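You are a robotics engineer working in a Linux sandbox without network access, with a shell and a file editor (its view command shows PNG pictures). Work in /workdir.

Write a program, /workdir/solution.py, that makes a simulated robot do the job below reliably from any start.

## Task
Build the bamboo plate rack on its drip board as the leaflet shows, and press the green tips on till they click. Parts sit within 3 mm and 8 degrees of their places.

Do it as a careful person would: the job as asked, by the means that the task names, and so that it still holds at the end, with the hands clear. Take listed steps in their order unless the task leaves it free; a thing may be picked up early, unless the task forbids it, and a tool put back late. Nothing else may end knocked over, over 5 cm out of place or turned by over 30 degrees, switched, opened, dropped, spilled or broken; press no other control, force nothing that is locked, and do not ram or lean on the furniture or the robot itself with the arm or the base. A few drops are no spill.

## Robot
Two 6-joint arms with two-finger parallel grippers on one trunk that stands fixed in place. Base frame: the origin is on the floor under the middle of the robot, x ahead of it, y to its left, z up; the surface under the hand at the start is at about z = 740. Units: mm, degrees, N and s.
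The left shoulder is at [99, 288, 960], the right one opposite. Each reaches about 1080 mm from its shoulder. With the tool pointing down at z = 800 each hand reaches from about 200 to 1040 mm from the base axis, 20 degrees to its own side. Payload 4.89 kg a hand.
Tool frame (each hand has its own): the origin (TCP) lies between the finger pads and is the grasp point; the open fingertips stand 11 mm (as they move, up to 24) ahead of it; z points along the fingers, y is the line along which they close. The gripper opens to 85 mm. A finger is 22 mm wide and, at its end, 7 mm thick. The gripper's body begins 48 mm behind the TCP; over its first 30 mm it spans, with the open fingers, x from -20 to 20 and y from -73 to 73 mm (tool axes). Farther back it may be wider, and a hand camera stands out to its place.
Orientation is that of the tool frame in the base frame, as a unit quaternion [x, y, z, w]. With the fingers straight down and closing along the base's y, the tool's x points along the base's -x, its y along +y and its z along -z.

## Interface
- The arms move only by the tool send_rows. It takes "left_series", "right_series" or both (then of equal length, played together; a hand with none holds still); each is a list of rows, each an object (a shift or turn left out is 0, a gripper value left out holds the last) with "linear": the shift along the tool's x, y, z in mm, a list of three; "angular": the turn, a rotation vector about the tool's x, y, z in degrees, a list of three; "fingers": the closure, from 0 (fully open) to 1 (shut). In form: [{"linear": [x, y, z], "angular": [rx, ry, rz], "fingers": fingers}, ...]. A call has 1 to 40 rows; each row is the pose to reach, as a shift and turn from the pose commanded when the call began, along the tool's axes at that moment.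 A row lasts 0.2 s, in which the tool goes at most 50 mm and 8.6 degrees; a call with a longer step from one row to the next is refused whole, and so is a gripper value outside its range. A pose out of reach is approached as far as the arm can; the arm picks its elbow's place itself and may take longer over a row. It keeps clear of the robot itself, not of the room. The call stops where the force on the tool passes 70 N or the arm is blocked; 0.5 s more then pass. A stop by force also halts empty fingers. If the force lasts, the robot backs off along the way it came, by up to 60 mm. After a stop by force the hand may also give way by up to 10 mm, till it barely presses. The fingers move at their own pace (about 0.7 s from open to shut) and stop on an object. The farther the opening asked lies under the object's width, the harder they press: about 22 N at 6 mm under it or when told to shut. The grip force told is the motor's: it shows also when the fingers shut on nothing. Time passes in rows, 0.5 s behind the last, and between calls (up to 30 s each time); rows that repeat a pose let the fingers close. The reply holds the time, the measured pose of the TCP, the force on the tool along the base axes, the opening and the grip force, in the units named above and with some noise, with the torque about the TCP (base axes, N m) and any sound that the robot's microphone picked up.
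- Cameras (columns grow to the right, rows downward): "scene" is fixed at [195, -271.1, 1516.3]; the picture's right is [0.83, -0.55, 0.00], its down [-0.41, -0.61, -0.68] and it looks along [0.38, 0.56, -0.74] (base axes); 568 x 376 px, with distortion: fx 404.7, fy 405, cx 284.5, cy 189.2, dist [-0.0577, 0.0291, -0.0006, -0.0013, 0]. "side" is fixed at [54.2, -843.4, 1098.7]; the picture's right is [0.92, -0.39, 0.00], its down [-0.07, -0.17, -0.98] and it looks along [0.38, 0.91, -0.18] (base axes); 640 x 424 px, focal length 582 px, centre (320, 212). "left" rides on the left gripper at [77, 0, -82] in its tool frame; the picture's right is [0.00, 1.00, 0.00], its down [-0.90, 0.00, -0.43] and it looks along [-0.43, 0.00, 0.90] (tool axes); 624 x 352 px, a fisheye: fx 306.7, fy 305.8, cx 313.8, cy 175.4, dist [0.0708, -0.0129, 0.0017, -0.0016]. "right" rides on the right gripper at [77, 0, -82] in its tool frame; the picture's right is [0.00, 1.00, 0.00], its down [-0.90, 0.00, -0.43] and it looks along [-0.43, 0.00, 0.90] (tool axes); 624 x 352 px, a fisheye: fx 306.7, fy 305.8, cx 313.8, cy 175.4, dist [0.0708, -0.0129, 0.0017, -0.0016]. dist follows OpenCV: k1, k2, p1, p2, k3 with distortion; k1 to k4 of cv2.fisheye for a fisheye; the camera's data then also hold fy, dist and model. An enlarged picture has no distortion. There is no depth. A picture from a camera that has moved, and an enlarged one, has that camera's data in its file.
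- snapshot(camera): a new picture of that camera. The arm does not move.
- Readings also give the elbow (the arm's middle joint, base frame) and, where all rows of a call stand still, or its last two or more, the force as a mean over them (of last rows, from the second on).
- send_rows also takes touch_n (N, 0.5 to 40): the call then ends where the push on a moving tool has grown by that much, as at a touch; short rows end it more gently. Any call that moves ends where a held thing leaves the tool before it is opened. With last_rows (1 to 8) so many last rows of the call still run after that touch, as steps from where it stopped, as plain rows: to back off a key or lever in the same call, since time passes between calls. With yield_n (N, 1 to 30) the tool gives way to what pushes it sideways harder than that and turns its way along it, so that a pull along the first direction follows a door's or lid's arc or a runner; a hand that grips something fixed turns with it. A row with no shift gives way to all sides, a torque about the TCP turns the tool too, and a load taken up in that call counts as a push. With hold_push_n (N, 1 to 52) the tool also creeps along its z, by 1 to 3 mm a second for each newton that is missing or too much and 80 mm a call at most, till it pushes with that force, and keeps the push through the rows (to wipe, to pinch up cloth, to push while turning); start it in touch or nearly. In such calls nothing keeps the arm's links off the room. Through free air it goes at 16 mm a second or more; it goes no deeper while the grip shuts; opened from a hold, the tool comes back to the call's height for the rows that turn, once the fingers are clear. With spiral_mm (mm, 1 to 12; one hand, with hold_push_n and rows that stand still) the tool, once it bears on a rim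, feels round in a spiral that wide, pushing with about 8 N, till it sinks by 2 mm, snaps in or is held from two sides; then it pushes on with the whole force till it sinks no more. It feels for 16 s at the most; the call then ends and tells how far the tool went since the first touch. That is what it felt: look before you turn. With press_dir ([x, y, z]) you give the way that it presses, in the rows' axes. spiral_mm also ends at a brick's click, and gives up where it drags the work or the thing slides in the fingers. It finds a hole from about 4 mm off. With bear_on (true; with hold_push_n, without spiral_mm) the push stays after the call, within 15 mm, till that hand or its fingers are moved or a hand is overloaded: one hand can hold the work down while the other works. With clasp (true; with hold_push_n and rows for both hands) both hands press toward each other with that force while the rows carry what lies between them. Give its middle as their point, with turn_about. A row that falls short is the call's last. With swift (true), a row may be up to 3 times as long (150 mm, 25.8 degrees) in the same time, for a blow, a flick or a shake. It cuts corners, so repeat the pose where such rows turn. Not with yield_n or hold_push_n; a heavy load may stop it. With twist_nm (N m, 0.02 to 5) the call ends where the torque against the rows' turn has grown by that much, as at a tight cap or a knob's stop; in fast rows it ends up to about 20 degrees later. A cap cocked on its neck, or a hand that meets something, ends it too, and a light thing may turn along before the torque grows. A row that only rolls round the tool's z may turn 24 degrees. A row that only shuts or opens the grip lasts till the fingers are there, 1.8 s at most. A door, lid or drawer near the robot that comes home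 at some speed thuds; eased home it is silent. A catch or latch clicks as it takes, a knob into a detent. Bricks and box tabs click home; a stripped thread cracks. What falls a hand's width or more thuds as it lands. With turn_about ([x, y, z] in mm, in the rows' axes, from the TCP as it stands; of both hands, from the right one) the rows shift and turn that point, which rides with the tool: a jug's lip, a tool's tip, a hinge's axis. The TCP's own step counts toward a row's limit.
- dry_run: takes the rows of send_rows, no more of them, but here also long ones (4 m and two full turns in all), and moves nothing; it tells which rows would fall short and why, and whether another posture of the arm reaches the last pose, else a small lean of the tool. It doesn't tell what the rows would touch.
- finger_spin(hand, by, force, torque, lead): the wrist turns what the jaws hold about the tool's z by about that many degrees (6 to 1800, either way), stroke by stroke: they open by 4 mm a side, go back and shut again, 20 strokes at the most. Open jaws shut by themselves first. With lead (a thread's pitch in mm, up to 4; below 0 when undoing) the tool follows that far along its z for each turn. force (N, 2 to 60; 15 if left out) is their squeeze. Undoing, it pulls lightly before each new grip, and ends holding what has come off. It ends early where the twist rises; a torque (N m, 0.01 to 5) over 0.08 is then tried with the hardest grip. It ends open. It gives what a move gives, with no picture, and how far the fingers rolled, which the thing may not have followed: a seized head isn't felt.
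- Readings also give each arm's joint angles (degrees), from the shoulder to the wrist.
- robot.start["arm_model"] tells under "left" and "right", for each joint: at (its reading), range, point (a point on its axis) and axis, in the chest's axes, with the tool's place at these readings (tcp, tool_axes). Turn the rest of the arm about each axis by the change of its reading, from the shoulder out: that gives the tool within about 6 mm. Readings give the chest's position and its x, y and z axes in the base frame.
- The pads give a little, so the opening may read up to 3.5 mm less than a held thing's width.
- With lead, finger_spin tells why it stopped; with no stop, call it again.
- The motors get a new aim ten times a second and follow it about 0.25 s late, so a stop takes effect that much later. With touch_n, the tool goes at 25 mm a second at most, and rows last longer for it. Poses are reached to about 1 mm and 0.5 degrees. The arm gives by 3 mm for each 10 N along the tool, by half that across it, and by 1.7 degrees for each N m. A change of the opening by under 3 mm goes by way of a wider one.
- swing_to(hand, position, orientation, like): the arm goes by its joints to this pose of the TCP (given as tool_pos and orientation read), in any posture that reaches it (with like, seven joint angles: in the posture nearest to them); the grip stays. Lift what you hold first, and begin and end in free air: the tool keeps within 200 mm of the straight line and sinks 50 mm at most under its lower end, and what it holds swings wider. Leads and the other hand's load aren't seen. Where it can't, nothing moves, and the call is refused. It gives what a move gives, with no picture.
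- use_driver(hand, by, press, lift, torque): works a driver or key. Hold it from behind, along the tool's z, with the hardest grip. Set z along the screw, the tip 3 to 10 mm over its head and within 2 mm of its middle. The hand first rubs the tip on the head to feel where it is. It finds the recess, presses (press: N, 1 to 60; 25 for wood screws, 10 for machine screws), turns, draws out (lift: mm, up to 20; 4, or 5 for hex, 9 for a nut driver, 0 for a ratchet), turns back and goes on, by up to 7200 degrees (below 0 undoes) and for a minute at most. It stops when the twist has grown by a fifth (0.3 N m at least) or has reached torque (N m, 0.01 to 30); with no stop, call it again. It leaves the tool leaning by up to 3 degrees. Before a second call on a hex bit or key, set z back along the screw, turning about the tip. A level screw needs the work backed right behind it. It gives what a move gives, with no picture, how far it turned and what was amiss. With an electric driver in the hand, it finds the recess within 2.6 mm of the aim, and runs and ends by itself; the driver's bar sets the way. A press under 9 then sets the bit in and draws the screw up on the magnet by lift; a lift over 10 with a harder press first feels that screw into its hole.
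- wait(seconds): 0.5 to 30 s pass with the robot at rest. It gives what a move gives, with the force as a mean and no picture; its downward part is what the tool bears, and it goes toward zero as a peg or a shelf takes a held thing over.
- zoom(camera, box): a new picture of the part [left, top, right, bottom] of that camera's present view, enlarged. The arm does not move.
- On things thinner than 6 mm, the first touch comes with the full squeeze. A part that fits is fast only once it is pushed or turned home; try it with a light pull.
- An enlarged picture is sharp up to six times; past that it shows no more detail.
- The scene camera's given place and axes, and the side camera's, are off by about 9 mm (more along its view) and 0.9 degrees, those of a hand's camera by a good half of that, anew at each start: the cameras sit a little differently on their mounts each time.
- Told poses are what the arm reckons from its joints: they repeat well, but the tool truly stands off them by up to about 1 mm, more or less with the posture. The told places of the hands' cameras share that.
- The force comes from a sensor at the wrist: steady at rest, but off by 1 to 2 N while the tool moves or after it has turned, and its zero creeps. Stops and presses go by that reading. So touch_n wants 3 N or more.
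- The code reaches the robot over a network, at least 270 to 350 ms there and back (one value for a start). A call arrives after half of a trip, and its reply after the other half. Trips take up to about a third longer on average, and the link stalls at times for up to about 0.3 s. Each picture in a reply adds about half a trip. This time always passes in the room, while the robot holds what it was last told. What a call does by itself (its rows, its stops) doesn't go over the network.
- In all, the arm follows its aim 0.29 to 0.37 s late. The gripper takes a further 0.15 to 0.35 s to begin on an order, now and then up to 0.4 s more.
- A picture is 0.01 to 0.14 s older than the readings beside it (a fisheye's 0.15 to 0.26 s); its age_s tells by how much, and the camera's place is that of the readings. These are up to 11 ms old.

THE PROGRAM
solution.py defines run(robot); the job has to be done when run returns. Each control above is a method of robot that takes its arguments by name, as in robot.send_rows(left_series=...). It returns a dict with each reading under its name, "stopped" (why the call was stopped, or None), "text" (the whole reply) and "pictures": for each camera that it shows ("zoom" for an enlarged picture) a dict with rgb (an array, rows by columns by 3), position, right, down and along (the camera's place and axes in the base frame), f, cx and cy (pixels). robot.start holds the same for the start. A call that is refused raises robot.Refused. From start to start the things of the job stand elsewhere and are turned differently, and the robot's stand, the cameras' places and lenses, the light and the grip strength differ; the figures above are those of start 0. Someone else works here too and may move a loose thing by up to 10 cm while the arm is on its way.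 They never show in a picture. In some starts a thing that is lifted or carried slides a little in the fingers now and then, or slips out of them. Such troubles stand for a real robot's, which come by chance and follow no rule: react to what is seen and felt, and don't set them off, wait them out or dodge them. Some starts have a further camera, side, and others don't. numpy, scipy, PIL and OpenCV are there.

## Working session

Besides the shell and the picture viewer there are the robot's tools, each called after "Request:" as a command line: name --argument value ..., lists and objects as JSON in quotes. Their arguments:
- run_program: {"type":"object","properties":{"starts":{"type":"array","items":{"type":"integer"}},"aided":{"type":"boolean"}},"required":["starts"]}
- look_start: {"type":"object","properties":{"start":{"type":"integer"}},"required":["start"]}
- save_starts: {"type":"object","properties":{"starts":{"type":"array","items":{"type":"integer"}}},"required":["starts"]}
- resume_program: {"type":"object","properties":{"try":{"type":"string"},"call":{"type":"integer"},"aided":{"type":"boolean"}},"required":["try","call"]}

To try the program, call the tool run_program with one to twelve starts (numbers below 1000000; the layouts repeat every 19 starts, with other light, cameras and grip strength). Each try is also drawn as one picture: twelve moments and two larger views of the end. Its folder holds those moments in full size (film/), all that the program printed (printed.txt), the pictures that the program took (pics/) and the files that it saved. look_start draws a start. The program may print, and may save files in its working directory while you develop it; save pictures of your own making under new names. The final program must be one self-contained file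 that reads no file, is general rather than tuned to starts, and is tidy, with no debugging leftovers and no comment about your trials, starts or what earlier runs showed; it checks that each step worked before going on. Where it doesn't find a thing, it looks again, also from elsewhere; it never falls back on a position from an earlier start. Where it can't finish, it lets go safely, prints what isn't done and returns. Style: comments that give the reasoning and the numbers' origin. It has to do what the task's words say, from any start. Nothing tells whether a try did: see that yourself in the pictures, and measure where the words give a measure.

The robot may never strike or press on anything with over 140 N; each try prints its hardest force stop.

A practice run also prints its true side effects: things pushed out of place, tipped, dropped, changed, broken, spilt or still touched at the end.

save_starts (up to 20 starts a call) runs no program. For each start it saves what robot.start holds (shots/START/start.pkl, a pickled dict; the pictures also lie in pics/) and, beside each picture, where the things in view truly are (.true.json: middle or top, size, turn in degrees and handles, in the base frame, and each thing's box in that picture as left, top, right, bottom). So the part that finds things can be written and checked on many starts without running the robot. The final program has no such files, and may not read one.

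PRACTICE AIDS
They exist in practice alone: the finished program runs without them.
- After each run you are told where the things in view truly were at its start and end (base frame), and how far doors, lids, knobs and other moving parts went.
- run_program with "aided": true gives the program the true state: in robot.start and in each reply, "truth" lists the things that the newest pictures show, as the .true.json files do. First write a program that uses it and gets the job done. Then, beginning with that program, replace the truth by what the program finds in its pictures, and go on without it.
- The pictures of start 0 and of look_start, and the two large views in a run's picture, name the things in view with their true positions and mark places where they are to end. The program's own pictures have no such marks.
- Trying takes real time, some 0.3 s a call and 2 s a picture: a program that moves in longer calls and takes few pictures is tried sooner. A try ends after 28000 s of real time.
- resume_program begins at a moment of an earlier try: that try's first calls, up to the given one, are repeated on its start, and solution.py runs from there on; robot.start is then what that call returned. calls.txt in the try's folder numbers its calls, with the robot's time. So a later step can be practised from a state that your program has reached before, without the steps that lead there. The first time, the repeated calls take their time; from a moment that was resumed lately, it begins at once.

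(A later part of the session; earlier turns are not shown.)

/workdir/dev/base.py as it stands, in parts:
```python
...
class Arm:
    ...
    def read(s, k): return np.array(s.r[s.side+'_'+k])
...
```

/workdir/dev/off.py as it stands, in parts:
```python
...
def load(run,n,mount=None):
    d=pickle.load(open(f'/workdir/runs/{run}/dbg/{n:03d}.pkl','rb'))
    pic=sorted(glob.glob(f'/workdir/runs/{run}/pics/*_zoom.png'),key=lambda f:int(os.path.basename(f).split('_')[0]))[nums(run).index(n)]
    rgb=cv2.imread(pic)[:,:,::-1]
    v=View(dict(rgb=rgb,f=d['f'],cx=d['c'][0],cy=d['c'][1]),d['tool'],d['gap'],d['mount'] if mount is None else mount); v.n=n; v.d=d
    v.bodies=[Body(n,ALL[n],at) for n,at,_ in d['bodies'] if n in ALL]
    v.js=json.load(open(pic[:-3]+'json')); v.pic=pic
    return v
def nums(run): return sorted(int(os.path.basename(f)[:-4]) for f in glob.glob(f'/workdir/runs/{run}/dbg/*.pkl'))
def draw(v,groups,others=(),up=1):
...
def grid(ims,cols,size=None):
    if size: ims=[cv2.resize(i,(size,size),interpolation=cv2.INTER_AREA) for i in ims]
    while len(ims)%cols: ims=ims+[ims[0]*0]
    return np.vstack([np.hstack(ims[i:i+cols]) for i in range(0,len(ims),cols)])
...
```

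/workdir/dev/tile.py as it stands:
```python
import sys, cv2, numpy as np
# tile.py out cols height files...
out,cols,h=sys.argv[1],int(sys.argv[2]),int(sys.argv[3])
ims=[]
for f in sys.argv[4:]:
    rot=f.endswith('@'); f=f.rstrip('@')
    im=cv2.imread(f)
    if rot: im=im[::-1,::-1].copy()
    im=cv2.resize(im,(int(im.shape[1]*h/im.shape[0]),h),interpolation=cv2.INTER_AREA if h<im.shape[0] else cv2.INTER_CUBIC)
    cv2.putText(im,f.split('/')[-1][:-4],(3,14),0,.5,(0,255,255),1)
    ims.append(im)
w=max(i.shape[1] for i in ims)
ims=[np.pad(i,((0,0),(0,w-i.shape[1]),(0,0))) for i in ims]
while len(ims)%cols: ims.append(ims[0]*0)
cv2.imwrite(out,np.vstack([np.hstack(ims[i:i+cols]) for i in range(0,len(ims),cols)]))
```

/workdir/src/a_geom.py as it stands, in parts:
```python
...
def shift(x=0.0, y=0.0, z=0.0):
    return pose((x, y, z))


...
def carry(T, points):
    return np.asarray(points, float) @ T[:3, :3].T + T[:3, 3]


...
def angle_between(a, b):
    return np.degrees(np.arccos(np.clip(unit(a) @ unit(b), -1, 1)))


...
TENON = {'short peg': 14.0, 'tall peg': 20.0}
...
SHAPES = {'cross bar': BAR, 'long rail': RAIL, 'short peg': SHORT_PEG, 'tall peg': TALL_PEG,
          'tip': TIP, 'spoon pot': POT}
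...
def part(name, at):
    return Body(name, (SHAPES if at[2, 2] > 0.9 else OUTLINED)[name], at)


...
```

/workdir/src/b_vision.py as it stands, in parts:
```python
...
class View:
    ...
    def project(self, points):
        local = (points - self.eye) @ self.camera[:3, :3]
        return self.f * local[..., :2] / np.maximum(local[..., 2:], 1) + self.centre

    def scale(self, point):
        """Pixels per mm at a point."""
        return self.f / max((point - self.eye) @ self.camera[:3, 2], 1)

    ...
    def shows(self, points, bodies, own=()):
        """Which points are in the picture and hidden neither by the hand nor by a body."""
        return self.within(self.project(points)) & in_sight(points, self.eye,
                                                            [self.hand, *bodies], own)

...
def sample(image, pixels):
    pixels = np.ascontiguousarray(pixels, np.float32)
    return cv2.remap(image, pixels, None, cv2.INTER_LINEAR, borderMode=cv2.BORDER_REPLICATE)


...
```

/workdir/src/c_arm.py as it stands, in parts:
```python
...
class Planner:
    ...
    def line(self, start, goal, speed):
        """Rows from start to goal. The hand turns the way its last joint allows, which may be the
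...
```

Request:
run_program --starts '[133,134,140,145]' --aided true

```text
start 133: the program ran to its end; ended at 895 s after 425 calls; force stops 0; side effects: none; picture: runs/016_start133/film.png
truly, at the start (base frame, mm): drip board middle [689.0, 334.0, 750.0], turned -105.0 degrees; cross bar middle [644.0, 606.0, 750.0], turned -13.0 degrees; long rail middle [439.0, 288.0, 751.0], turned -170.0 degrees; cross bar middle [544.0, 523.0, 750.0], turned 0.0 degrees; long rail middle [440.0, 99.0, 751.0], turned -145.0 degrees; short peg middle [566.0, 147.0, 790.0], turned -92.0 degrees; short peg middle [564.0, 103.0, 790.0], turned -92.0 degrees; short peg middle [610.0, 146.0, 790.0], turned -92.0 degrees; short peg middle [608.0, 102.0, 790.0], turned -92.0 degrees; short peg middle [654.0, 144.0, 790.0], turned -92.0 degrees; short peg middle [652.0, 100.0, 790.0], turned -92.0 degrees; tall peg middle [698.0, 142.0, 808.0], turned -92.0 degrees; tall peg middle [696.0, 98.0, 808.0], turned -92.0 degrees; tall peg middle [742.0, 141.0, 808.0], turned -92.0 degrees; tall peg middle [740.0, 97.0, 808.0], turned -92.0 degrees; spoon pot middle [431.0, 478.0, 783.0], turned 94.0 degrees
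truly, at the end (base frame, mm): drip board middle [689.0, 334.0, 750.0], turned -105.0 degrees; cross bar middle [679.0, 295.0, 761.0], turned 166.0 degrees; long rail middle [657.0, 379.0, 762.0], turned -105.0 degrees; cross bar middle [717.0, 442.0, 761.0], turned -14.0 degrees; long rail middle [739.0, 359.0, 762.0], turned -105.0 degrees; short peg middle [749.0, 395.0, 799.0], turned -90.0 degrees; short peg middle [739.0, 359.0, 799.0], turned -90.0 degrees; short peg middle [729.0, 322.0, 799.0], turned -90.0 degrees; short peg middle [667.0, 416.0, 799.0], turned -90.0 degrees; short peg middle [657.0, 379.0, 799.0], turned -120.0 degrees; short peg middle [647.0, 342.0, 799.0], turned -59.0 degrees; tall peg middle [758.0, 432.0, 817.0], turned -89.0 degrees; tall peg middle [719.0, 285.0, 817.0], turned -90.0 degrees; tall peg middle [676.0, 453.0, 817.0], turned -89.0 degrees; tall peg middle [638.0, 306.0, 817.0], turned -90.0 degrees; spoon pot middle [663.0, 236.0, 793.0], turned 139.0 degrees
stopped in row 7 (left hand): the held thing left the tool
The rack is built.
 real 1302s cpu 109s

start 134: the program ran to its end; ended at 879 s after 366 calls; force stops 0; side effects: none; picture: runs/016_start134/film.png
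truly, at the start (base frame, mm): drip board middle [743.0, 241.0, 750.0], turned -87.0 degrees; cross bar middle [759.0, 463.0, 750.0], turned 105.0 degrees; long rail middle [711.0, -67.0, 751.0], turned 172.0 degrees; cross bar middle [406.0, 407.0, 750.0], turned 171.0 degrees; long rail middle [602.0, 209.0, 751.0], turned -93.0 degrees; short peg middle [587.0, 38.0, 790.0], turned -92.0 degrees; short peg middle [586.0, -6.0, 790.0], turned -92.0 degrees; short peg middle [631.0, 36.0, 790.0], turned -92.0 degrees; short peg middle [630.0, -8.0, 790.0], turned -92.0 degrees; short peg middle [675.0, 35.0, 790.0], turned -92.0 degrees; short peg middle [674.0, -9.0, 790.0], turned -92.0 degrees; tall peg middle [719.0, 33.0, 808.0], turned -92.0 degrees; tall peg middle [718.0, -11.0, 808.0], turned -92.0 degrees; tall peg middle [763.0, 31.0, 808.0], turned -92.0 degrees; tall peg middle [762.0, -12.0, 808.0], turned -92.0 degrees; spoon pot middle [517.0, 341.0, 783.0], turned 177.0 degrees
truly, at the end (base frame, mm): drip board middle [743.0, 241.0, 750.0], turned -87.0 degrees; cross bar middle [745.0, 201.0, 761.0], turned -177.0 degrees; long rail middle [713.0, -37.0, 751.0], turned 176.0 degrees; cross bar middle [738.0, 352.0, 761.0], turned -177.0 degrees; long rail middle [784.0, 279.0, 762.0], turned -87.0 degrees; short peg middle [587.0, 38.0, 790.0], turned -92.0 degrees; short peg middle [586.0, -6.0, 790.0], turned -92.0 degrees; short peg middle [631.0, 36.0, 790.0], turned -92.0 degrees; short peg middle [630.0, -8.0, 790.0], turned -92.0 degrees; short peg middle [675.0, 35.0, 790.0], turned -92.0 degrees; short peg middle [674.0, -9.0, 790.0], turned -92.0 degrees; tall peg middle [719.0, 33.0, 808.0], turned -92.0 degrees; tall peg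 middle [718.0, -11.0, 808.0], turned -92.0 degrees; tall peg middle [763.0, 32.0, 808.0], turned -92.0 degrees; tall peg middle [762.0, -12.0, 808.0], turned -92.0 degrees; spoon pot middle [517.0, 341.0, 783.0], turned 177.0 degrees
be drawn into the open first
the long rail had to be drawn into the open first
the long rail had to be drawn into the open first
the long rail had to be drawn into the open first
the long rail had to be drawn into the open first
the long rail had to be drawn into the open first
the long rail had to be drawn into the open first
the long rail had to be drawn into the open first
Stopped: a long rail could not be set in
 real 1090s cpu 162s

start 140: the program ran to its end; ended at 939 s after 496 calls; force stops 0; side effects: none; picture: runs/016_start140/film.png
truly, at the start (base frame, mm): drip board middle [747.0, 278.0, 750.0], turned -91.0 degrees; cross bar middle [632.0, 434.0, 750.0], turned -82.0 degrees; long rail middle [447.0, 357.0, 751.0], turned 125.0 degrees; cross bar middle [771.0, 472.0, 750.0], turned -10.0 degrees; long rail middle [515.0, 210.0, 751.0], turned -17.0 degrees; short peg middle [658.0, 79.0, 790.0], turned -85.0 degrees; short peg middle [661.0, 35.0, 790.0], turned -85.0 degrees; short peg middle [702.0, 83.0, 790.0], turned -85.0 degrees; short peg middle [705.0, 39.0, 790.0], turned -85.0 degrees; short peg middle [745.0, 87.0, 790.0], turned -85.0 degrees; short peg middle [749.0, 43.0, 790.0], turned -85.0 degrees; tall peg middle [789.0, 91.0, 808.0], turned -85.0 degrees; tall peg middle [793.0, 47.0, 808.0], turned -85.0 degrees; tall peg middle [833.0, 94.0, 808.0], turned -85.0 degrees; tall peg middle [837.0, 50.0, 808.0], turned -85.0 degrees; spoon pot middle [761.0, 577.0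, 783.0], turned 4.0 degrees
truly, at the end (base frame, mm): drip board middle [747.0, 278.0, 750.0], turned -91.0 degrees; cross bar middle [749.0, 391.0, 761.0], turned -1.0 degrees; long rail middle [706.0, 315.0, 762.0], turned 89.0 degrees; cross bar middle [747.0, 239.0, 761.0], turned -1.0 degrees; long rail middle [790.0, 314.0, 762.0], turned -91.0 degrees; short peg middle [790.0, 352.0, 799.0], turned -92.0 degrees; short peg middle [789.0, 328.0, 807.0], turned -35.0 degrees; short peg middle [702.0, 83.0, 790.0], turned -85.0 degrees; short peg middle [705.0, 39.0, 790.0], turned -85.0 degrees; short peg middle [745.0, 87.0, 790.0], turned -85.0 degrees; short peg middle [749.0, 43.0, 790.0], turned -85.0 degrees; tall peg middle [789.0, 91.0, 808.0], turned -85.0 degrees; tall peg middle [793.0, 47.0, 808.0], turned -85.0 degrees; tall peg middle [833.0, 94.0, 808.0], turned -85.0 degrees; tall peg middle [837.0, 50.0, 808.0], turned -85.0 degrees; spoon pot middle [761.0, 577.0, 783.0], turned 4.0 degrees
there is no place to put the short peg down
the short peg did not go home
the short peg did not go home
the short peg did not go home
there is no place to put the short peg down
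the short peg did not go home
the short peg did not go home
the short peg did not go home
there is no place to put the short peg down
the short peg did not go home
the short peg did not go home
Stopped: a short peg could not be set in
 real 1375s cpu 61s

start 145: the program ran to its end; ended at 818 s after 402 calls; force stops 0; side effects: none; picture: runs/016_start145/film.png
truly, at the start (base frame, mm): drip board middle [661.0, 366.0, 750.0], turned 88.0 degrees; cross bar middle [792.0, 260.0, 750.0], turned -84.0 degrees; long rail middle [528.0, 385.0, 751.0], turned -103.0 degrees; cross bar middle [643.0, 616.0, 750.0], turned 168.0 degrees; long rail middle [372.0, 468.0, 751.0], turned 100.0 degrees; short peg middle [577.0, 137.0, 790.0], turned -90.0 degrees; short peg middle [577.0, 93.0, 790.0], turned -90.0 degrees; short peg middle [621.0, 137.0, 790.0], turned -90.0 degrees; short peg middle [621.0, 93.0, 790.0], turned -90.0 degrees; short peg middle [665.0, 137.0, 790.0], turned -90.0 degrees; short peg middle [665.0, 93.0, 790.0], turned -90.0 degrees; tall peg middle [709.0, 137.0, 808.0], turned -90.0 degrees; tall peg middle [709.0, 93.0, 808.0], turned -90.0 degrees; tall peg middle [753.0, 137.0, 808.0], turned -90.0 degrees; tall peg middle [753.0, 93.0, 808.0], turned -90.0 degrees; spoon pot middle [468.0, 603.0, 783.0], turned 106.0 degrees
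truly, at the end (base frame, mm): drip board middle [661.0, 366.0, 750.0], turned 88.0 degrees; cross bar middle [662.0, 406.0, 761.0], turned -2.0 degrees; long rail middle [617.0, 331.0, 762.0], turned -92.0 degrees; cross bar middle [656.0, 254.0, 761.0], turned -2.0 degrees; long rail middle [701.0, 328.0, 762.0], turned 88.0 degrees; short peg middle [700.0, 289.0, 799.0], turned -92.0 degrees; short peg middle [701.0, 327.0, 799.0], turned -92.0 degrees; short peg middle [702.0, 365.0, 799.0], turned -92.0 degrees; short peg middle [616.0, 293.0, 799.0], turned -73.0 degrees; short peg middle [617.0, 331.0, 799.0], turned -92.0 degrees; short peg middle [619.0, 369.0, 799.0], turned -79.0 degrees; tall peg middle [698.0, 252.0, 817.0], turned -92.0 degrees; tall peg middle [704.0, 404.0, 817.0], turned -92.0 degrees; tall peg middle [615.0, 255.0, 817.0], turned -92.0 degrees; tall peg middle [621.0, 407.0, 817.0], turned -70.0 degrees; spoon pot middle [664.0, 467.0, 793.0], turned 104.0 degrees
The rack is built.
 real 1192s cpu 107s
```

```bash
cd /workdir; awk '/^== short peg/{c++} c==2' runs/016_start140/log.txt | cut -c1-210 | head -48; echo; echo =======134; awk '/^== long rail/{c++} c==2' runs/016_start134/log.txt | grep -v "fit v" | cut -c1-200 | head -30
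```

```text
== short peg call 149 t=299.4
  . plan short peg(662.1,35.7,749.9|4.6 t0.0) w12 cost 0 yaw -85 lean [ 0. -0.] at [ 0.  0. 71.] to seat
  . fit v152 short peg(661.8,35.7,749.9|4.6 t0.0) x1 agree 0.91 moved [-0.23 -0.04  0.  ] [0. 0. 0.]
  . c154 t310.7 n9 {'touch_n': 5} p [662.8, 35.6, 821.4] y-85.22 F [-0.4, 0.4, -0.6] gap 24.5 
  . c155 t312.6 n1  p [662.8, 35.6, 821.3] y-85.22 F [-0.4, 0.6, -0.2] gap 12.0 
  . fit v159 short peg(789.7,284.9,791.1|-0.6 t0.8) x1 agree 0.71 moved [0.4  0.03 0.8 ] [ 0.24  0.63 -0.  ]
  . fit v159 short peg(789.8,282.7,784.9|-0.4 t8.2) x1 agree 0.60 moved [-0.21  0.35  0.64] [ 0.25 -0.02 -0.1 ]
  . in hand moved [0.4  0.03 0.8 ] [ 0.24  0.63 -0.  ] foot [ 1.05 -0.22  0.8 ]
  . fit v159 board(747.7,278.5,739.9|-90.7 t0.0) x10 agree 0.89 moved [0.05 0.58 0.  ] [0.   0.   0.09]
  . fit v159 long rail(790.3,314.0,750.7|-90.8 t0.0) x1 agree 1.00 moved [ 0.02 -0.01  0.  ] [ 0.    0.   -0.04]
  . home [790.2  313.55 830.91] yaw -90.76 seat short peg(790.3,314.0,758.7|-90.8 t0.0)
  . c162 t328.4 n14 {'touch_n': 7} p [790.7, 314.9, 843.1] y-90.49 F [-0.2, 0.8, 1.0] gap 12.0 stopped in row 7 (left hand): TOUCH
  . c166 t335.7 n14 {'touch_n': 7} p [790.4, 313.8, 844.1] y-90.81 F [-0.4, -0.1, 1.1] gap 12.0 stopped in row 6 (left hand): TOUCH
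  . c170 t343.0 n14 {'touch_n': 7} p [790.3, 313.2, 844.4] y-90.65 F [-0.3, 0.0, 1.0] gap 12.0 stopped in row 6 (left hand): TOUCH
  . c175 t352.5 n14 {'touch_n': 7} p [790.8, 314.8, 843.2] y-90.81 F [-0.1, 0.4, 0.7] gap 12.0 stopped in row 7 (left hand): TOUCH
  . c178 t357.8 n14 {'touch_n': 7} p [791.1, 313.7, 844.2] y-90.97 F [-0.3, -0.1, 0.9] gap 12.0 stopped in row 6 (left hand): TOUCH
  . c181 t363.1 n14 {'touch_n': 7} p [789.2, 313.7, 844.4] y-90.40 F [-0.5, 0.1, 1.1] gap 12.0 stopped in row 6 (left hand): TOUCH
Trying again: the short peg did not go home
  . fit v187 short peg(790.8,283.6,793.1|-0.9 t0.7) x1 agree 0.63 moved [-0.28  0.06  0.25] [-0.18 -0.02  0.  ]
  . fit v187 short peg(791.1,272.9,779.5|-1.0 t19.6) x1 agree 0.35 moved [-0.97  0.25 -0.49] [-0.01  0.69  0.07]
  . in hand moved [-0.28  0.06  0.25] [-0.18 -0.02  0.  ] foot [-0.31  0.25  0.25]
  . fit v187 board(747.9,278.1,739.9|-90.8 t0.0) x10 agree 0.90 moved [ 0.26 -0.41  0.  ] [ 0.    0.   -0.03]
  . fit v187 long rail(790.6,313.6,750.7|-90.8 t0.0) x1 agree 1.00 moved [0.02 0.03 0.  ] [ 0.    0.   -0.03]
  . home [790.47 313.41 831.16] yaw -90.81 seat short peg(790.6,313.6,758.7|-90.8 t0.0)
  . c191 t380.8 n14 {'touch_n': 7} p [790.6, 314.0, 844.3] y-90.89 F [-0.5, -0.2, 1.5] gap 12.0 stopped in row 6 (left hand): TOUCH
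  . c194 t386.1 n14 {'touch_n': 7} p [790.6, 313.3, 844.1] y-90.81 F [0.6, 0.2, 0.8] gap 12.0 stopped in row 6 (left hand): TOUCH
  . c200 t397.5 n14 {'touch_n': 7} p [790.5, 312.0, 844.1] y-90.65 F [0.0, 0.0, 1.3] gap 12.0 stopped in row 6 (left hand): TOUCH
  . c203 t403.0 n14 {'touch_n': 7} p [790.5, 315.0, 842.5] y-90.81 F [-0.4, 0.0, -0.2] gap 12.0 stopped in row 7 (left hand): TOUCH
  . c210 t416.3 n14 {'touch_n': 7} p [791.9, 313.2, 844.2] y-90.97 F [-0.1, 0.1, 0.5] gap 12.0 stopped in row 6 (left hand): TOUCH
  . c213 t421.7 n14 {'touch_n': 7} p [788.9, 313.4, 844.2] y-90.81 F [-0.1, -0.2, 1.0] gap 12.0 stopped in row 6 (left hand): TOUCH
Trying again: the short peg did not go home
  . fit v219 short peg(790.2,284.6,792.5|-0.8 t0.7) x1 agree 0.56 moved [ 0.3  -0.01 -0.13] [-0.15  0.53  0.  ]
  . fit v219 short peg(790.3,287.8,796.8|-0.8 t8.2) x1 agree 0.56 moved [-0.06  0.13 -0.19] [ 0.14  0.21 -0.03]
  . in hand moved [ 0.3  -0.01 -0.13] [-0.15  0.53  0.  ] foot [ 0.86  0.15 -0.14]
  . fit v219 board(747.8,278.3,739.9|-90.9 t0.0) x10 agree 0.81 moved [-0.06  0.1   0.  ] [ 0.   0.  -0.1]
  . fit v219 long rail(790.5,313.6,750.7|-90.9 t0.0) x1 agree 1.00 moved [ 0.08 -0.03  0.  ] [0.   0.   0.05]
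  . home [790.42 313.24 831.03] yaw -90.86 seat short peg(790.5,313.6,758.7|-90.9 t0.0)
  . c222 t437.3 n14 {'touch_n': 7} p [790.8, 313.6, 843.9] y-90.65 F [0.0, -0.5, 1.2] gap 12.0 stopped in row 6 (left hand): TOUCH
  . c225 t442.7 n14 {'touch_n': 7} p [789.9, 313.4, 844.2] y-90.81 F [0.0, -0.3, 0.7] gap 12.0 stopped in row 6 (left hand): TOUCH
  . c228 t448.0 n14 {'touch_n': 7} p [790.4, 311.8, 844.4] y-90.81 F [-0.4, 0.1, 1.4] gap 12.0 stopped in row 6 (left hand): TOUCH
  . c233 t457.7 n14 {'touch_n': 7} p [791.2, 314.9, 843.0] y-90.89 F [-0.1, 0.8, 1.2] gap 12.0 stopped in row 7 (left hand): TOUCH
  . c237 t465.0 n14 {'touch_n': 7} p [791.5, 312.7, 844.1] y-90.81 F [0.1, -0.1, 0.8] gap 12.0 stopped in row 6 (left hand): TOUCH
  . c241 t472.4 n14 {'touch_n': 7} p [789.3, 313.3, 843.9] y-90.97 F [0.0, 0.3, 0.8] gap 12.0 stopped in row 7 (left hand): TOUCH
Trying again: the short peg did not go home
Trying again: there is no place to put the short peg down
  . fit v249 short peg(790.7,285.3,793.1|-1.0 t1.0) x1 agree 0.61 moved [ 0.32 -0.   -0.18] [-0.02  0.54 -0.  ]
  . fit v249 short peg(790.8,272.9,779.7|-0.9 t20.7) x1 agree 0.40 moved [-0.39  0.22 -0.02] [-0.09  0.41  0.04]
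  . in hand moved [ 0.32 -0.   -0.18] [-0.02  0.54 -0.  ] foot [ 0.89  0.02 -0.2 ]

=======134
== long rail call 97 t=190.4
  . plan NONE long rail(710.9,-67.4,740.4|171.8 t0.0)
  . c100 t208.4 n12 {'touch_n': 4} p [710.7, -73.5, 787.5] y-89.84 F [0.4, 0.2, 1.1] gap 0.0 stopped in row 12 (left hand): TOUCH
  . TRUTH new long rail [711.0, -46.0, 751.0] 174.0 0
Trying again: the long rail had to be drawn into the open first
  . examine long rail(710.3,-45.3,738.4|174.4 t0.0) long rail(710.2,-44.9,740.2|174.4 t0.7)
  . plan NONE long rail(710.2,-44.9,740.2|174.4 t0.7)
  . c120 t266.3 n12 {'touch_n': 4} p [710.4, -51.7, 787.2] y-90.16 F [-0.4, 0.3, 0.7] gap 0.0 stopped in row 12 (left hand): TOUCH
Trying again: the long rail had to be drawn into the open first
  . examine long rail(710.0,-43.9,740.2|174.5 t0.7) long rail(710.3,-43.9,740.4|174.4 t1.0)
  . plan NONE long rail(710.3,-43.9,740.4|174.4 t1.0)
  . c140 t316.4 n12 {'touch_n': 4} p [710.4, -50.2, 787.5] y-90.08 F [0.0, -0.1, 0.3] gap 0.0 stopped in row 12 (left hand): TOUCH
Trying again: the long rail had to be drawn into the open first
  . examine long rail(710.4,-43.5,740.4|174.5 t1.0) long rail(710.3,-43.5,740.4|174.4 t1.0)
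  . plan NONE long rail(710.3,-43.5,740.4|174.4 t1.0)
  . c160 t365.5 n12 {'touch_n': 4} p [710.2, -49.7, 787.6] y-89.84 F [0.3, 0.1, 0.9] gap 0.0 stopped in row 12 (left hand): TOUCH
Trying again: the long rail had to be drawn into the open first
  . examine long rail(710.5,-43.0,740.4|174.5 t1.0) long rail(710.3,-43.3,740.3|174.4 t0.6)
  . plan NONE long rail(710.3,-43.3,740.3|174.4 t0.6)
  . c180 t415.3 n12 {'touch_n': 4} p [710.3, -49.2, 787.6] y-89.92 F [-0.2, -0.5, 0.3] gap 0.0 stopped in row 12 (left hand): TOUCH
  . TRUTH new long rail [711.0, -42.0, 751.0] 174.0 0
Trying again: the long rail had to be drawn into the open first
  . examine long rail(711.0,-42.1,740.3|174.3 t0.6) long rail(711.2,-42.0,740.4|174.3 t0.9)
  . plan NONE long rail(711.2,-42.0,740.4|174.3 t0.9)
  . c200 t464.4 n12 {'touch_n': 4} p [711.7, -48.0, 787.7] y-90.16 F [-0.2, -0.3, 1.1] gap 0.0 stopped in row 12 (left hand): TOUCH
Trying again: the long rail had to be drawn into the open first
  . examine long rail(711.1,-41.3,740.4|174.4 t0.9) long rail(711.2,-41.3,740.5|174.3 t0.9)
  . plan NONE long rail(711.2,-41.3,740.5|174.3 t0.9)
  . c220 t514.1 n12 {'touch_n': 4} p [711.0, -47.8, 787.5] y-90.16 F [-0.1, 0.1, 1.1] gap 0.0 stopped in row 12 (left hand): TOUCH
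Trying again: the long rail had to be drawn into the open first
```

```bash
cd /workdir && python3 dev/tile.py /tmp/a.png 2 624 runs/016_start140/dbg/159.jpg runs/016_start140/dbg/219.jpg; ls runs/016_start134/film | head -20; ls runs/016_start134/dbg/*.jpg | head -20 | xargs -n1 basename | tr '\n' ' '; python3 dev/tile.py /tmp/b.png 2 500 runs/016_start134/dbg/025.jpg shots/1/pics/*scene.png
```

```text
00_0s.png
01_39s.png
02_68s.png
03_105s.png
04_134s.png
05_202s.png
06_260s.png
07_365s.png
08_458s.png
09_640s.png
10_759s.png
11_879s.png
004.jpg 025.jpg 028.jpg 031.jpg 043.jpg 050.jpg 059.jpg 062.jpg 069.jpg 076.jpg 079.jpg 086.jpg 097.jpg 108.jpg 111.jpg 114.jpg 117.jpg 128.jpg 131.jpg 134.jpg 
```

View /tmp/a.png

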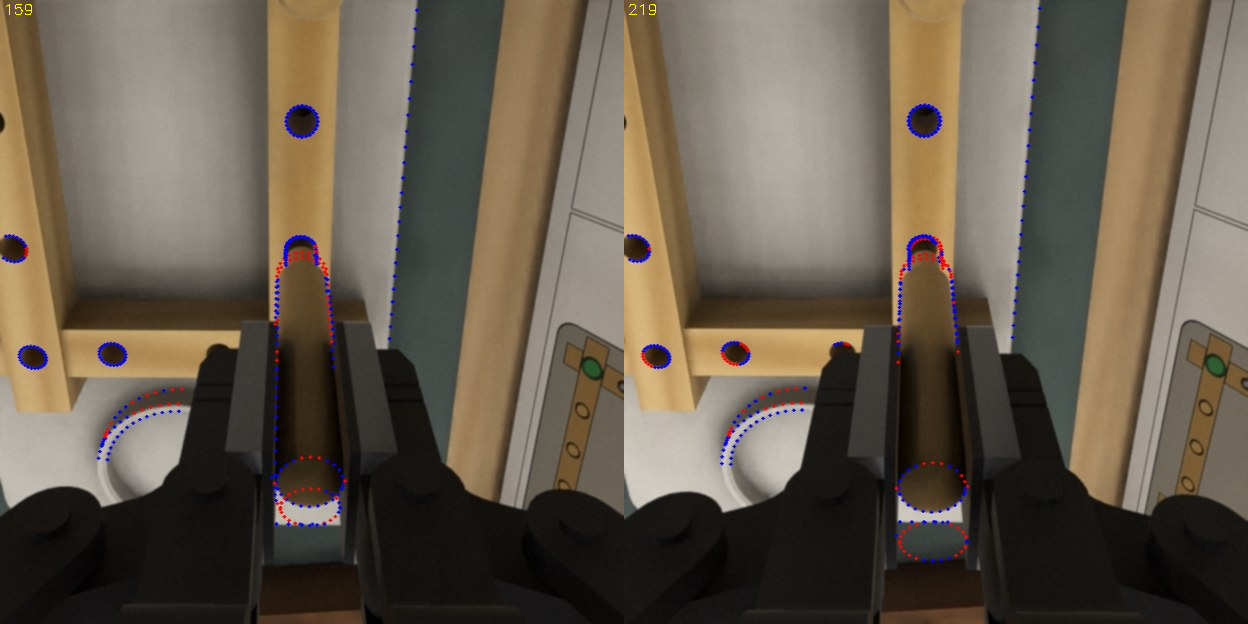

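View /tmp/b.png

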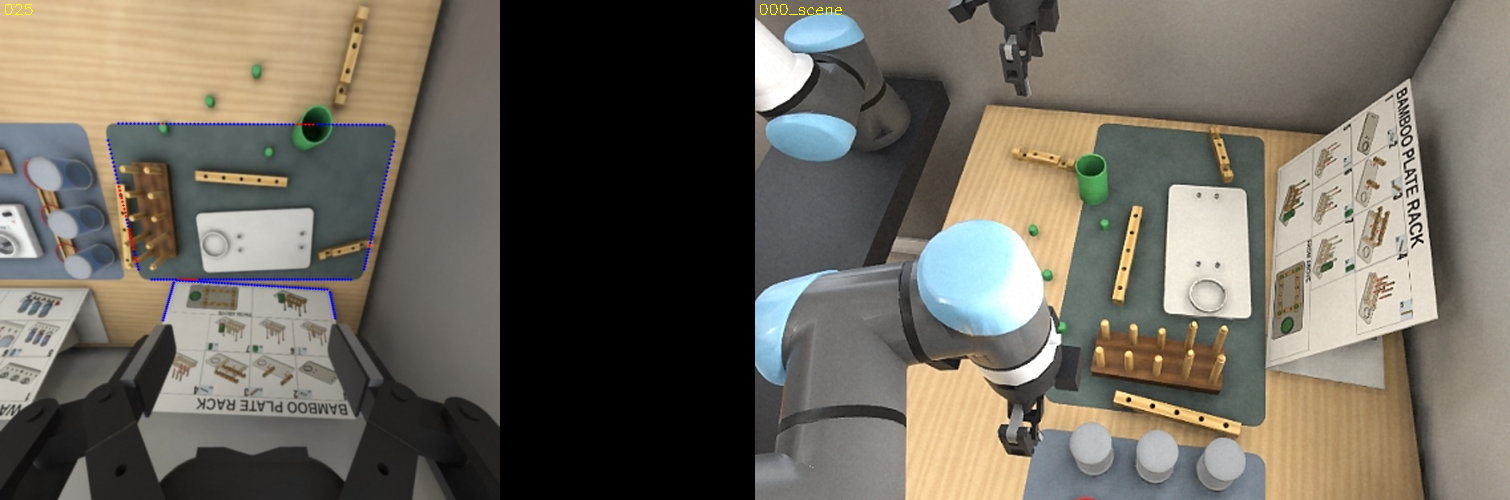

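```bash
cd /workdir && for r in 016_start133 016_start145; do grep -B1 "in hand moved" runs/$r/log.txt | grep -v "^--" | paste - - | sed -E 's/\([^)]*\)//; s/moved.*in hand moved//; s/  +/ /g' | cut -c1-150; grep -c TOUCH runs/$r/log.txt; done
```

```text
 . fit v51 cross bar x1 agree 0.92 [-0.11 0.2 -0. ] [-0.07 -0.1 0.07] foot [-0.14 0.22 -0.01]
 . fit v69 cross bar x1 agree 1.00 [-0.02 0.15 -0.19] [-0.03 0.31 0.01] foot [ 0.07 0.16 -0.27]
 . fit v90 long rail x1 agree 0.98 [0.33 0.04 0.19] [ 0.01 -0.02 0.08] foot [0.33 0.04 0.19]
 . fit v142 long rail x1 agree 0.98 [-0.08 0.15 0.13] [0.02 0.13 0.07] foot [-0.04 0.14 0.12]
 . fit v162 short peg x1 agree 0.84 [-1.05 0.19 1.31] [-0.16 -1.15 -0.01] foot [-2.24 0.36 1.27]
 . fit v180 short peg x1 agree 0.78 [-0.81 0.22 1.14] [ 0.11 -1.06 -0. ] foot [-1.89 0.11 1.13]
 . fit v201 short peg x1 agree 0.88 [-1. 0.2 1.23] [-0.13 -1.06 -0.01] foot [-2.08 0.33 1.21]
 . fit v218 short peg x1 agree 0.82 [-0.66 0.16 1.38] [ 0.07 -1.02 -0. ] foot [-1.7 0.09 1.36]
 . fit v235 short peg x1 agree 0.86 [-0.76 0.2 0.94] [ 0.02 -0.83 -0. ] foot [-1.63 0.17 0.93]
 . fit v253 short peg x1 agree 0.88 [-0.96 0.21 1.39] [-0.26 -1.22 -0.01] foot [-2.2 0.47 1.35]
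 . fit v270 tall peg x1 agree 0.79 [-0.01 0.2 -0.37] [-0.03 -0.11 -0. ] foot [-0.2 0.25 -0.38]
 . fit v287 tall peg x1 agree 0.65 [-0.11 0.22 -0.41] [ 0.23 -0.08 -0. ] foot [-0.26 -0.21 -0.42]
 . fit v306 tall peg x1 agree 0.50 [ 0.29 0.2 -0.29] [ 0.12 -0.06 0. ] foot [ 0.18 -0.02 -0.29]
 . fit v324 tall peg x1 agree 0.50 [-0.09 0.22 -0.22] [ 0.16 -0.09 -0. ] foot [-0.26 -0.06 -0.22]
 . fit v341 tip x1 agree 0.85 [-0.6 0.21 -0.3 ] [-0.01 -0.12 -0. ] foot [-0.63 0.21 -0.3 ]
 . fit v358 tip x1 agree 0.91 [-0.32 0.24 -0.47] [-0.01 -0.19 0. ] foot [-0.37 0.24 -0.48]
 . fit v379 tip x1 agree 0.84 [-0.2 0.18 0.28] [-0.05 -0.08 -0. ] foot [-0.23 0.19 0.28]
 . fit v399 tip x1 agree 0.88 [-0.04 0.33 -0.3 ] [ 0.02 -0. -0.01] foot [-0.04 0.32 -0.3 ]
 . fit v417 spoon pot x1 agree 0.69 [-0.05 0.21 0.26] [ 0.23 -0.15 -0. ] foot [-0.2 -0.02 0.26]
21
 . fit v51 cross bar x1 agree 1.00 [ 0.36 -0. 0.33] [-0.03 -0.02 0.03] foot [ 0.36 -0. 0.33]
 . fit v69 cross bar x1 agree 0.98 [ 0.19 -0. -0.1 ] [0.02 0.09 0.01] foot [ 0.22 -0.01 -0.1 ]
 . fit v87 long rail x1 agree 0.93 [ 0.32 -0.1 -0.36] [-0.02 -0.02 -0.08] foot [ 0.32 -0.09 -0.36]
 . fit v106 long rail x1 agree 0.98 [ 0.26 -0.01 -0.44] [ 0. -0.22 0.02] foot [ 0.21 -0.01 -0.45]
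 . fit v127 short peg x1 agree 0.95 [-0.83 0.02 1.49] [ 0.08 -0.86 0. ] foot [-1.72 -0.06 1.48]
 . fit v144 short peg x1 agree 0.79 [-1.06 0.03 1.48] [ 0.18 -1.07 0. ] foot [-2.15 -0.16 1.45]
 . fit v162 short peg x1 agree 0.84 [-1.02 -0.01 1.56] [ 0.03 -1.17 0. ] foot [-2.23 -0.04 1.55]
 . fit v179 short peg x1 agree 0.90 [-1.02 0.04 1.19] [ 0.11 -1.26 0. ] foot [-2.32 -0.07 1.17]
 . fit v197 short peg x1 agree 0.93 [-0.66 0.01 1.38] [ 0.07 -1.15 0. ] foot [-1.83 -0.07 1.36]
 . fit v218 short peg x1 agree 0.60 [-0.28 0.16 0.44] [ 0.03 -0.46 -0. ] foot [-0.76 0.13 0.43]
 . fit v237 tall peg x1 agree 0.84 [ 0.11 0.07 -0.12] [ 0.14 -0.07 -0. ] foot [-0.01 -0.19 -0.12]
 . fit v255 tall peg x1 agree 0.76 [ 0.08 0.06 -0.03] [ 0.12 -0.05 -0. ] foot [-0.01 -0.15 -0.04]
 . fit v274 tall peg x1 agree 0.84 [-0.01 0.07 -0.23] [ 0.06 0.16 -0. ] foot [ 0.27 -0.03 -0.23]
 . fit v293 tall peg x1 agree 0.86 [ 0.2 0.05 -0.48] [ 0.08 0.12 -0. ] foot [ 0.42 -0.09 -0.48]
 . fit v310 tip x1 agree 0.88 [-0.11 -0.1 -0.36] [-0.02 -0.03 0. ] foot [-0.12 -0.09 -0.36]
 . fit v328 tip x1 agree 0.85 [-0.05 0.02 -0.45] [0.03 0. 0. ] foot [-0.05 0.01 -0.45]
 . fit v346 tip x1 agree 0.83 [-0.32 -0.05 -1. ] [-0.01 -0.04 0. ] foot [-0.34 -0.04 -1. ]
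 . fit v364 tip x1 agree 0.90 [-0.26 0.02 -0.46] [ 0.02 -0.06 -0. ] foot [-0.27 0.02 -0.46]
 . fit v393 spoon pot x1 agree 0.73 [ 0.07 -0.03 -0.11] [ 0.44 -0.21 0. ] foot [-0.14 -0.48 -0.11]
20
```

```bash
cd /workdir && cat > dev/t7.py <<'EOF'
exec(open('dev/off.py').read())
ims=[]
def crop(v,b,oth,pt,mm=13,up=4):
    c=v.project(carry(b.at,pt)); h=int(mm*v.scale(carry(b.at,pt)))
    im=draw(v,[[b]],oth,up); x,y=(c*up).astype(int)
    im=np.pad(im,((600,600),(600,600),(0,0)))[600+y-h*up:600+y+h*up,600+x-h*up:600+x+h*up]
    return cv2.resize((255*(im/255.)**.6).astype(np.uint8),(300,300),interpolation=cv2.INTER_AREA)
for run,n in [('016_start145',127),('016_start133',201)]:
    v=load(run,n); b=part(v.d['held'],v.tool@v.d['in_hand'])
    ims+=[crop(v,b,[],(0,0,8)),crop(v,b,[],(0,0,78))]
for run,n in [('016_start145',31),('016_start145',237),('016_start145',310),('016_start133',341)]:
    v=load(run,n); P=[b for b in v.bodies if b.name=='short peg' and v.shows(carry(b.at,[(0,0,82)]),v.bodies)[0]]
    if P:
        b=max(P,key=lambda b:v.scale(b.middle)*angle_between(v.eye-b.middle,Z)); ims.append(crop(v,b,[],(0,0,76)))
cv2.imwrite('/tmp/a.png',grid(ims,4))
EOF
python3 dev/t7.py; python3 - <<'EOF'
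import json,glob
f=glob.glob('/workdir/shots/0/pics/*scene.true.json')[0]
d=json.load(open(f)); d=d['things'] if isinstance(d,dict) else d
for n in ('short peg','tall peg','spoon pot'): print([t for t in d if t['name']==n][0])
EOF
```

```text
{'name': 'short peg', 'centre': [566.0, 147.0, 790.0], 'size': [12.0, 12.0, 80.0], 'yaw': -92.0, 'tilt': 0, 'foot_top_z': [750.0, 830.0], 'box': [307, 213, 313, 234]}
{'name': 'tall peg', 'centre': [698.0, 142.0, 808.0], 'size': [12.0, 12.0, 128.0], 'yaw': -92.0, 'tilt': 0, 'foot_top_z': [744.0, 872.0], 'box': [351, 177, 362, 211]}
{'name': 'spoon pot', 'centre': [431.0, 478.0, 783.0], 'size': [56.0, 56.0, 85.0], 'yaw': 94.0, 'tilt': 0, 'foot_top_z': [740.0, 825.0], 'box': [177, 147, 204, 186]}
```

View /tmp/a.png

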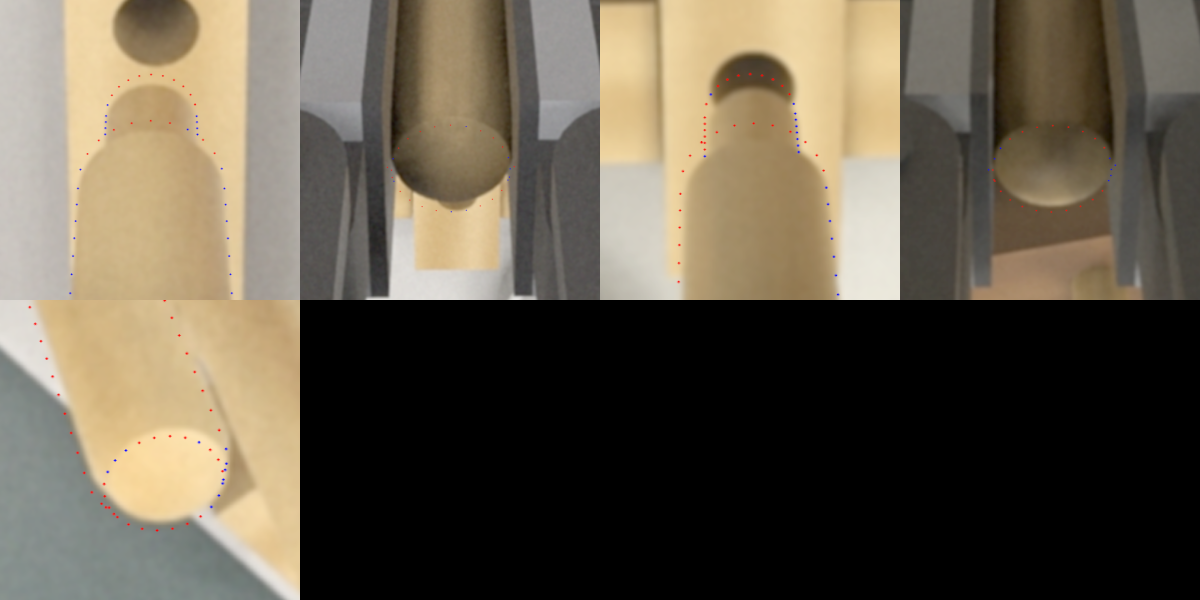

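```bash
cd /workdir && cat > dev/t7.py <<'EOF'
exec(open('dev/off.py').read())
for run in ['016_start145','016_start133','016_start140']:
  for n in nums(run)[:60]:
    d=pickle.load(open(f'runs/{run}/dbg/{n:03d}.pkl','rb'))
    if d['held'] in TENON and n<330:
        b=part(d['held'],d['tool']@d['in_hand']); T=d['truth']; T=T['things'] if isinstance(T,dict) else T
        t=min((t for t in T if t['name']==b.name),key=lambda t:norm(b.middle-t['centre']))
        print(run[-3:],n,b.name,d['tool'][:3,:3].T@(np.array(t['centre'])-b.middle),t['tilt'],t['size'])
EOF
python3 dev/t7.py | head -28
```

```text
145 127 short peg [-0.93 -1.13 -0.55] 0 [12.0, 12.0, 80.0]
145 144 short peg [-0.5  -0.53 -0.05] 1 [12.0, 12.0, 80.0]
145 162 short peg [-0.96 -1.4   0.05] 0 [12.0, 12.0, 80.0]
145 179 short peg [-0.92 -0.44 -0.65] 0 [12.0, 12.0, 80.0]
145 197 short peg [-0.99 -0.15 -0.35] 0 [12.0, 12.0, 80.0]
145 218 short peg [-1.84 -1.15  0.35] 0 [12.0, 12.0, 80.0]
145 237 tall peg [-0.26 -1.23 -0.66] 0 [12.0, 12.0, 128.0]
145 255 tall peg [-0.82 -0.25 -0.65] 0 [12.0, 12.0, 128.0]
145 274 tall peg [-0.3  -0.2  -0.05] 0 [12.0, 12.0, 128.0]
145 293 tall peg [-0.6  -1.02 -0.65] 0 [12.0, 12.0, 128.0]
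133 162 short peg [-1.76  0.47 -0.52] 0 [12.0, 12.0, 80.0]
133 180 short peg [-1.15 -0.29  0.18] 0 [12.0, 12.0, 80.0]
133 201 short peg [-1.41  0.06 -0.52] 0 [12.0, 12.0, 80.0]
133 218 short peg [-0.84 -0.38  0.18] 0 [12.0, 12.0, 80.0]
133 235 short peg [-1.32 -0.26  0.19] 0 [12.0, 12.0, 80.0]
133 253 short peg [-1.41  0.45  0.09] 0 [12.0, 12.0, 80.0]
133 270 tall peg [ 0.35  0.48 -0.32] 0 [12.0, 12.0, 128.0]
133 287 tall peg [ 0.38 -0.15 -0.72] 0 [12.0, 12.0, 128.0]
133 306 tall peg [ 0.66  0.03 -0.51] 0 [12.0, 12.0, 128.0]
133 324 tall peg [-0.47 -0.05 -0.22] 0 [12.0, 12.0, 128.0]
140 138 short peg [-1.17 -0.74  0.31] 0 [12.0, 12.0, 80.0]
140 159 short peg [-0.74 -0.79 -0.08] 0 [12.0, 12.0, 80.0]
140 187 short peg [-0.98 -0.23 -0.67] 1 [12.0, 12.0, 80.0]
140 219 short peg [-0.62 -0.02 -0.63] 1 [12.0, 12.0, 80.0]
140 249 short peg [-1.13 -0.54 -1.09] 1 [12.0, 12.0, 80.0]
140 284 short peg [-1.46 -0.21 -0.19] 2 [12.0, 12.0, 80.0]
140 316 short peg [-2.17 -0.75 -1.  ] 2 [12.0, 12.0, 80.0]
```

```bash
cd /workdir && cat > dev/t7.py <<'EOF'
exec(open('dev/off.py').read())
# straighten held pegs: resample the picture on the plane through the peg's near side and plot strips
ims=[]
for run,n in [('016_start145',127),('016_start145',162),('016_start133',201),('016_start133',235),('016_start140',138),('016_start140',159),('016_start145',237),('016_start133',270)]:
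    v=load(run,n); b=part(v.d['held'],v.tool@v.d['in_hand']); top=b.shape.z[-1]
    col=[]
    for z in (top,TENON[b.name],1.2):
        g=np.arange(-9,9,.12); P=np.stack(np.meshgrid(g,-g,[0]),-1)[:,:,0]
        W=carry(b.at,z*Z)+P[...,1:2]*v.tool[:3,0]+P[...,0:1]*v.tool[:3,1]
        im=sample(v.rgb,v.project(W))[:,:,::-1]; im=(im-im.min())/(np.percentile(im,97)-im.min()); im=(255*np.clip(im,0,1)**.7).astype(np.uint8).copy()
        for k in range(-8,9,2):
            y=int(round((9-k)/.12)); cv2.line(im,(73 if k else 66,y),(77 if k else 84,y),(0,0,255),1); cv2.line(im,(y,73),(y,77),(0,0,255),1)
        col.append(im)
    ims.append(np.vstack(col))
cv2.imwrite('/tmp/a.png',np.hstack(ims))
EOF
python3 dev/t7.py
```

```text
(no output)
```

View /tmp/a.png

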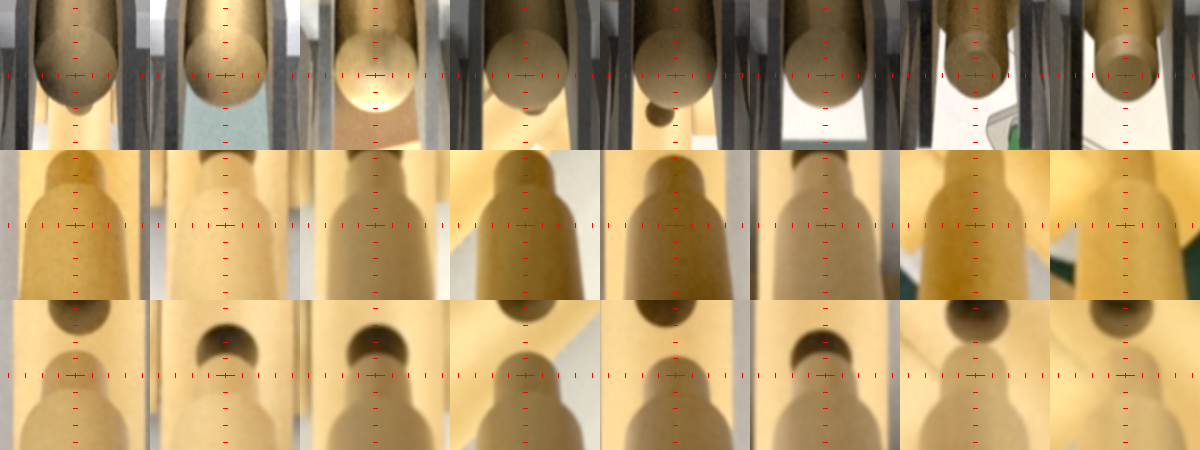

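```bash
cd /workdir && cat > dev/t7.py <<'EOF'
exec(open('dev/off.py').read())
V=[load(r,n) for r,ns in [('016_start145',(127,144,162,179,197,218,237,255,274,293)),('016_start133',(162,180,201,218,235,253,270,287,306,324)),('016_start140',(138,159))] for n in ns]
for name,dx in (('short peg',-1.2),('tall peg',0)):
  W=[]
  zs=np.arange(4,SHAPES[name].z[-1]-1,6.)
  for v in V:
    if v.d['held']!=name: continue
    at=v.tool@shift(dx)@v.d['in_hand']; row=[]
    for z in zs:
        c=carry(at,z*Z); ys=np.arange(-7.2,7.21,.05)
        col=sum(sample(v.rgb,v.project((c+k*at[:3,2]+ys[:,None]*v.tool[:3,1])[None]))[0] for k in (-1,0,1))
        g=cv2.GaussianBlur(norm(np.gradient(np.log(col+10),axis=0),axis=1)[None],(0,0),3)[0]
        r0=np.interp(z,SHAPES[name].z,SHAPES[name].r)
        a,b=[ys[np.argmax(g*(abs(ys-s*(r0-.5))<.9))] for s in (-1,1)]
        row.append((b-a)/2)
    W.append(row)
  print(name); print(zs); print(np.median(W,0))
EOF
python3 dev/t7.py
```

```text
short peg
[ 4. 10. 16. 22. 28. 34. 40. 46. 52. 58. 64. 70. 76.]
[3.87 3.91 5.95 5.97 5.96 5.95 5.85 5.42 5.42 5.42 5.42 5.42 5.27]
tall peg
[  4.  10.  16.  22.  28.  34.  40.  46.  52.  58.  64.  70.  76.  82.  88.  94. 100. 106. 112. 118. 124.]
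[3.69 3.96 3.55 5.95 5.99 6.04 6.05 6.01 6.02 6.09 6.12 6.1  6.14 5.9  5.5  5.46 5.45 5.45 5.45 5.56 3.92]
```

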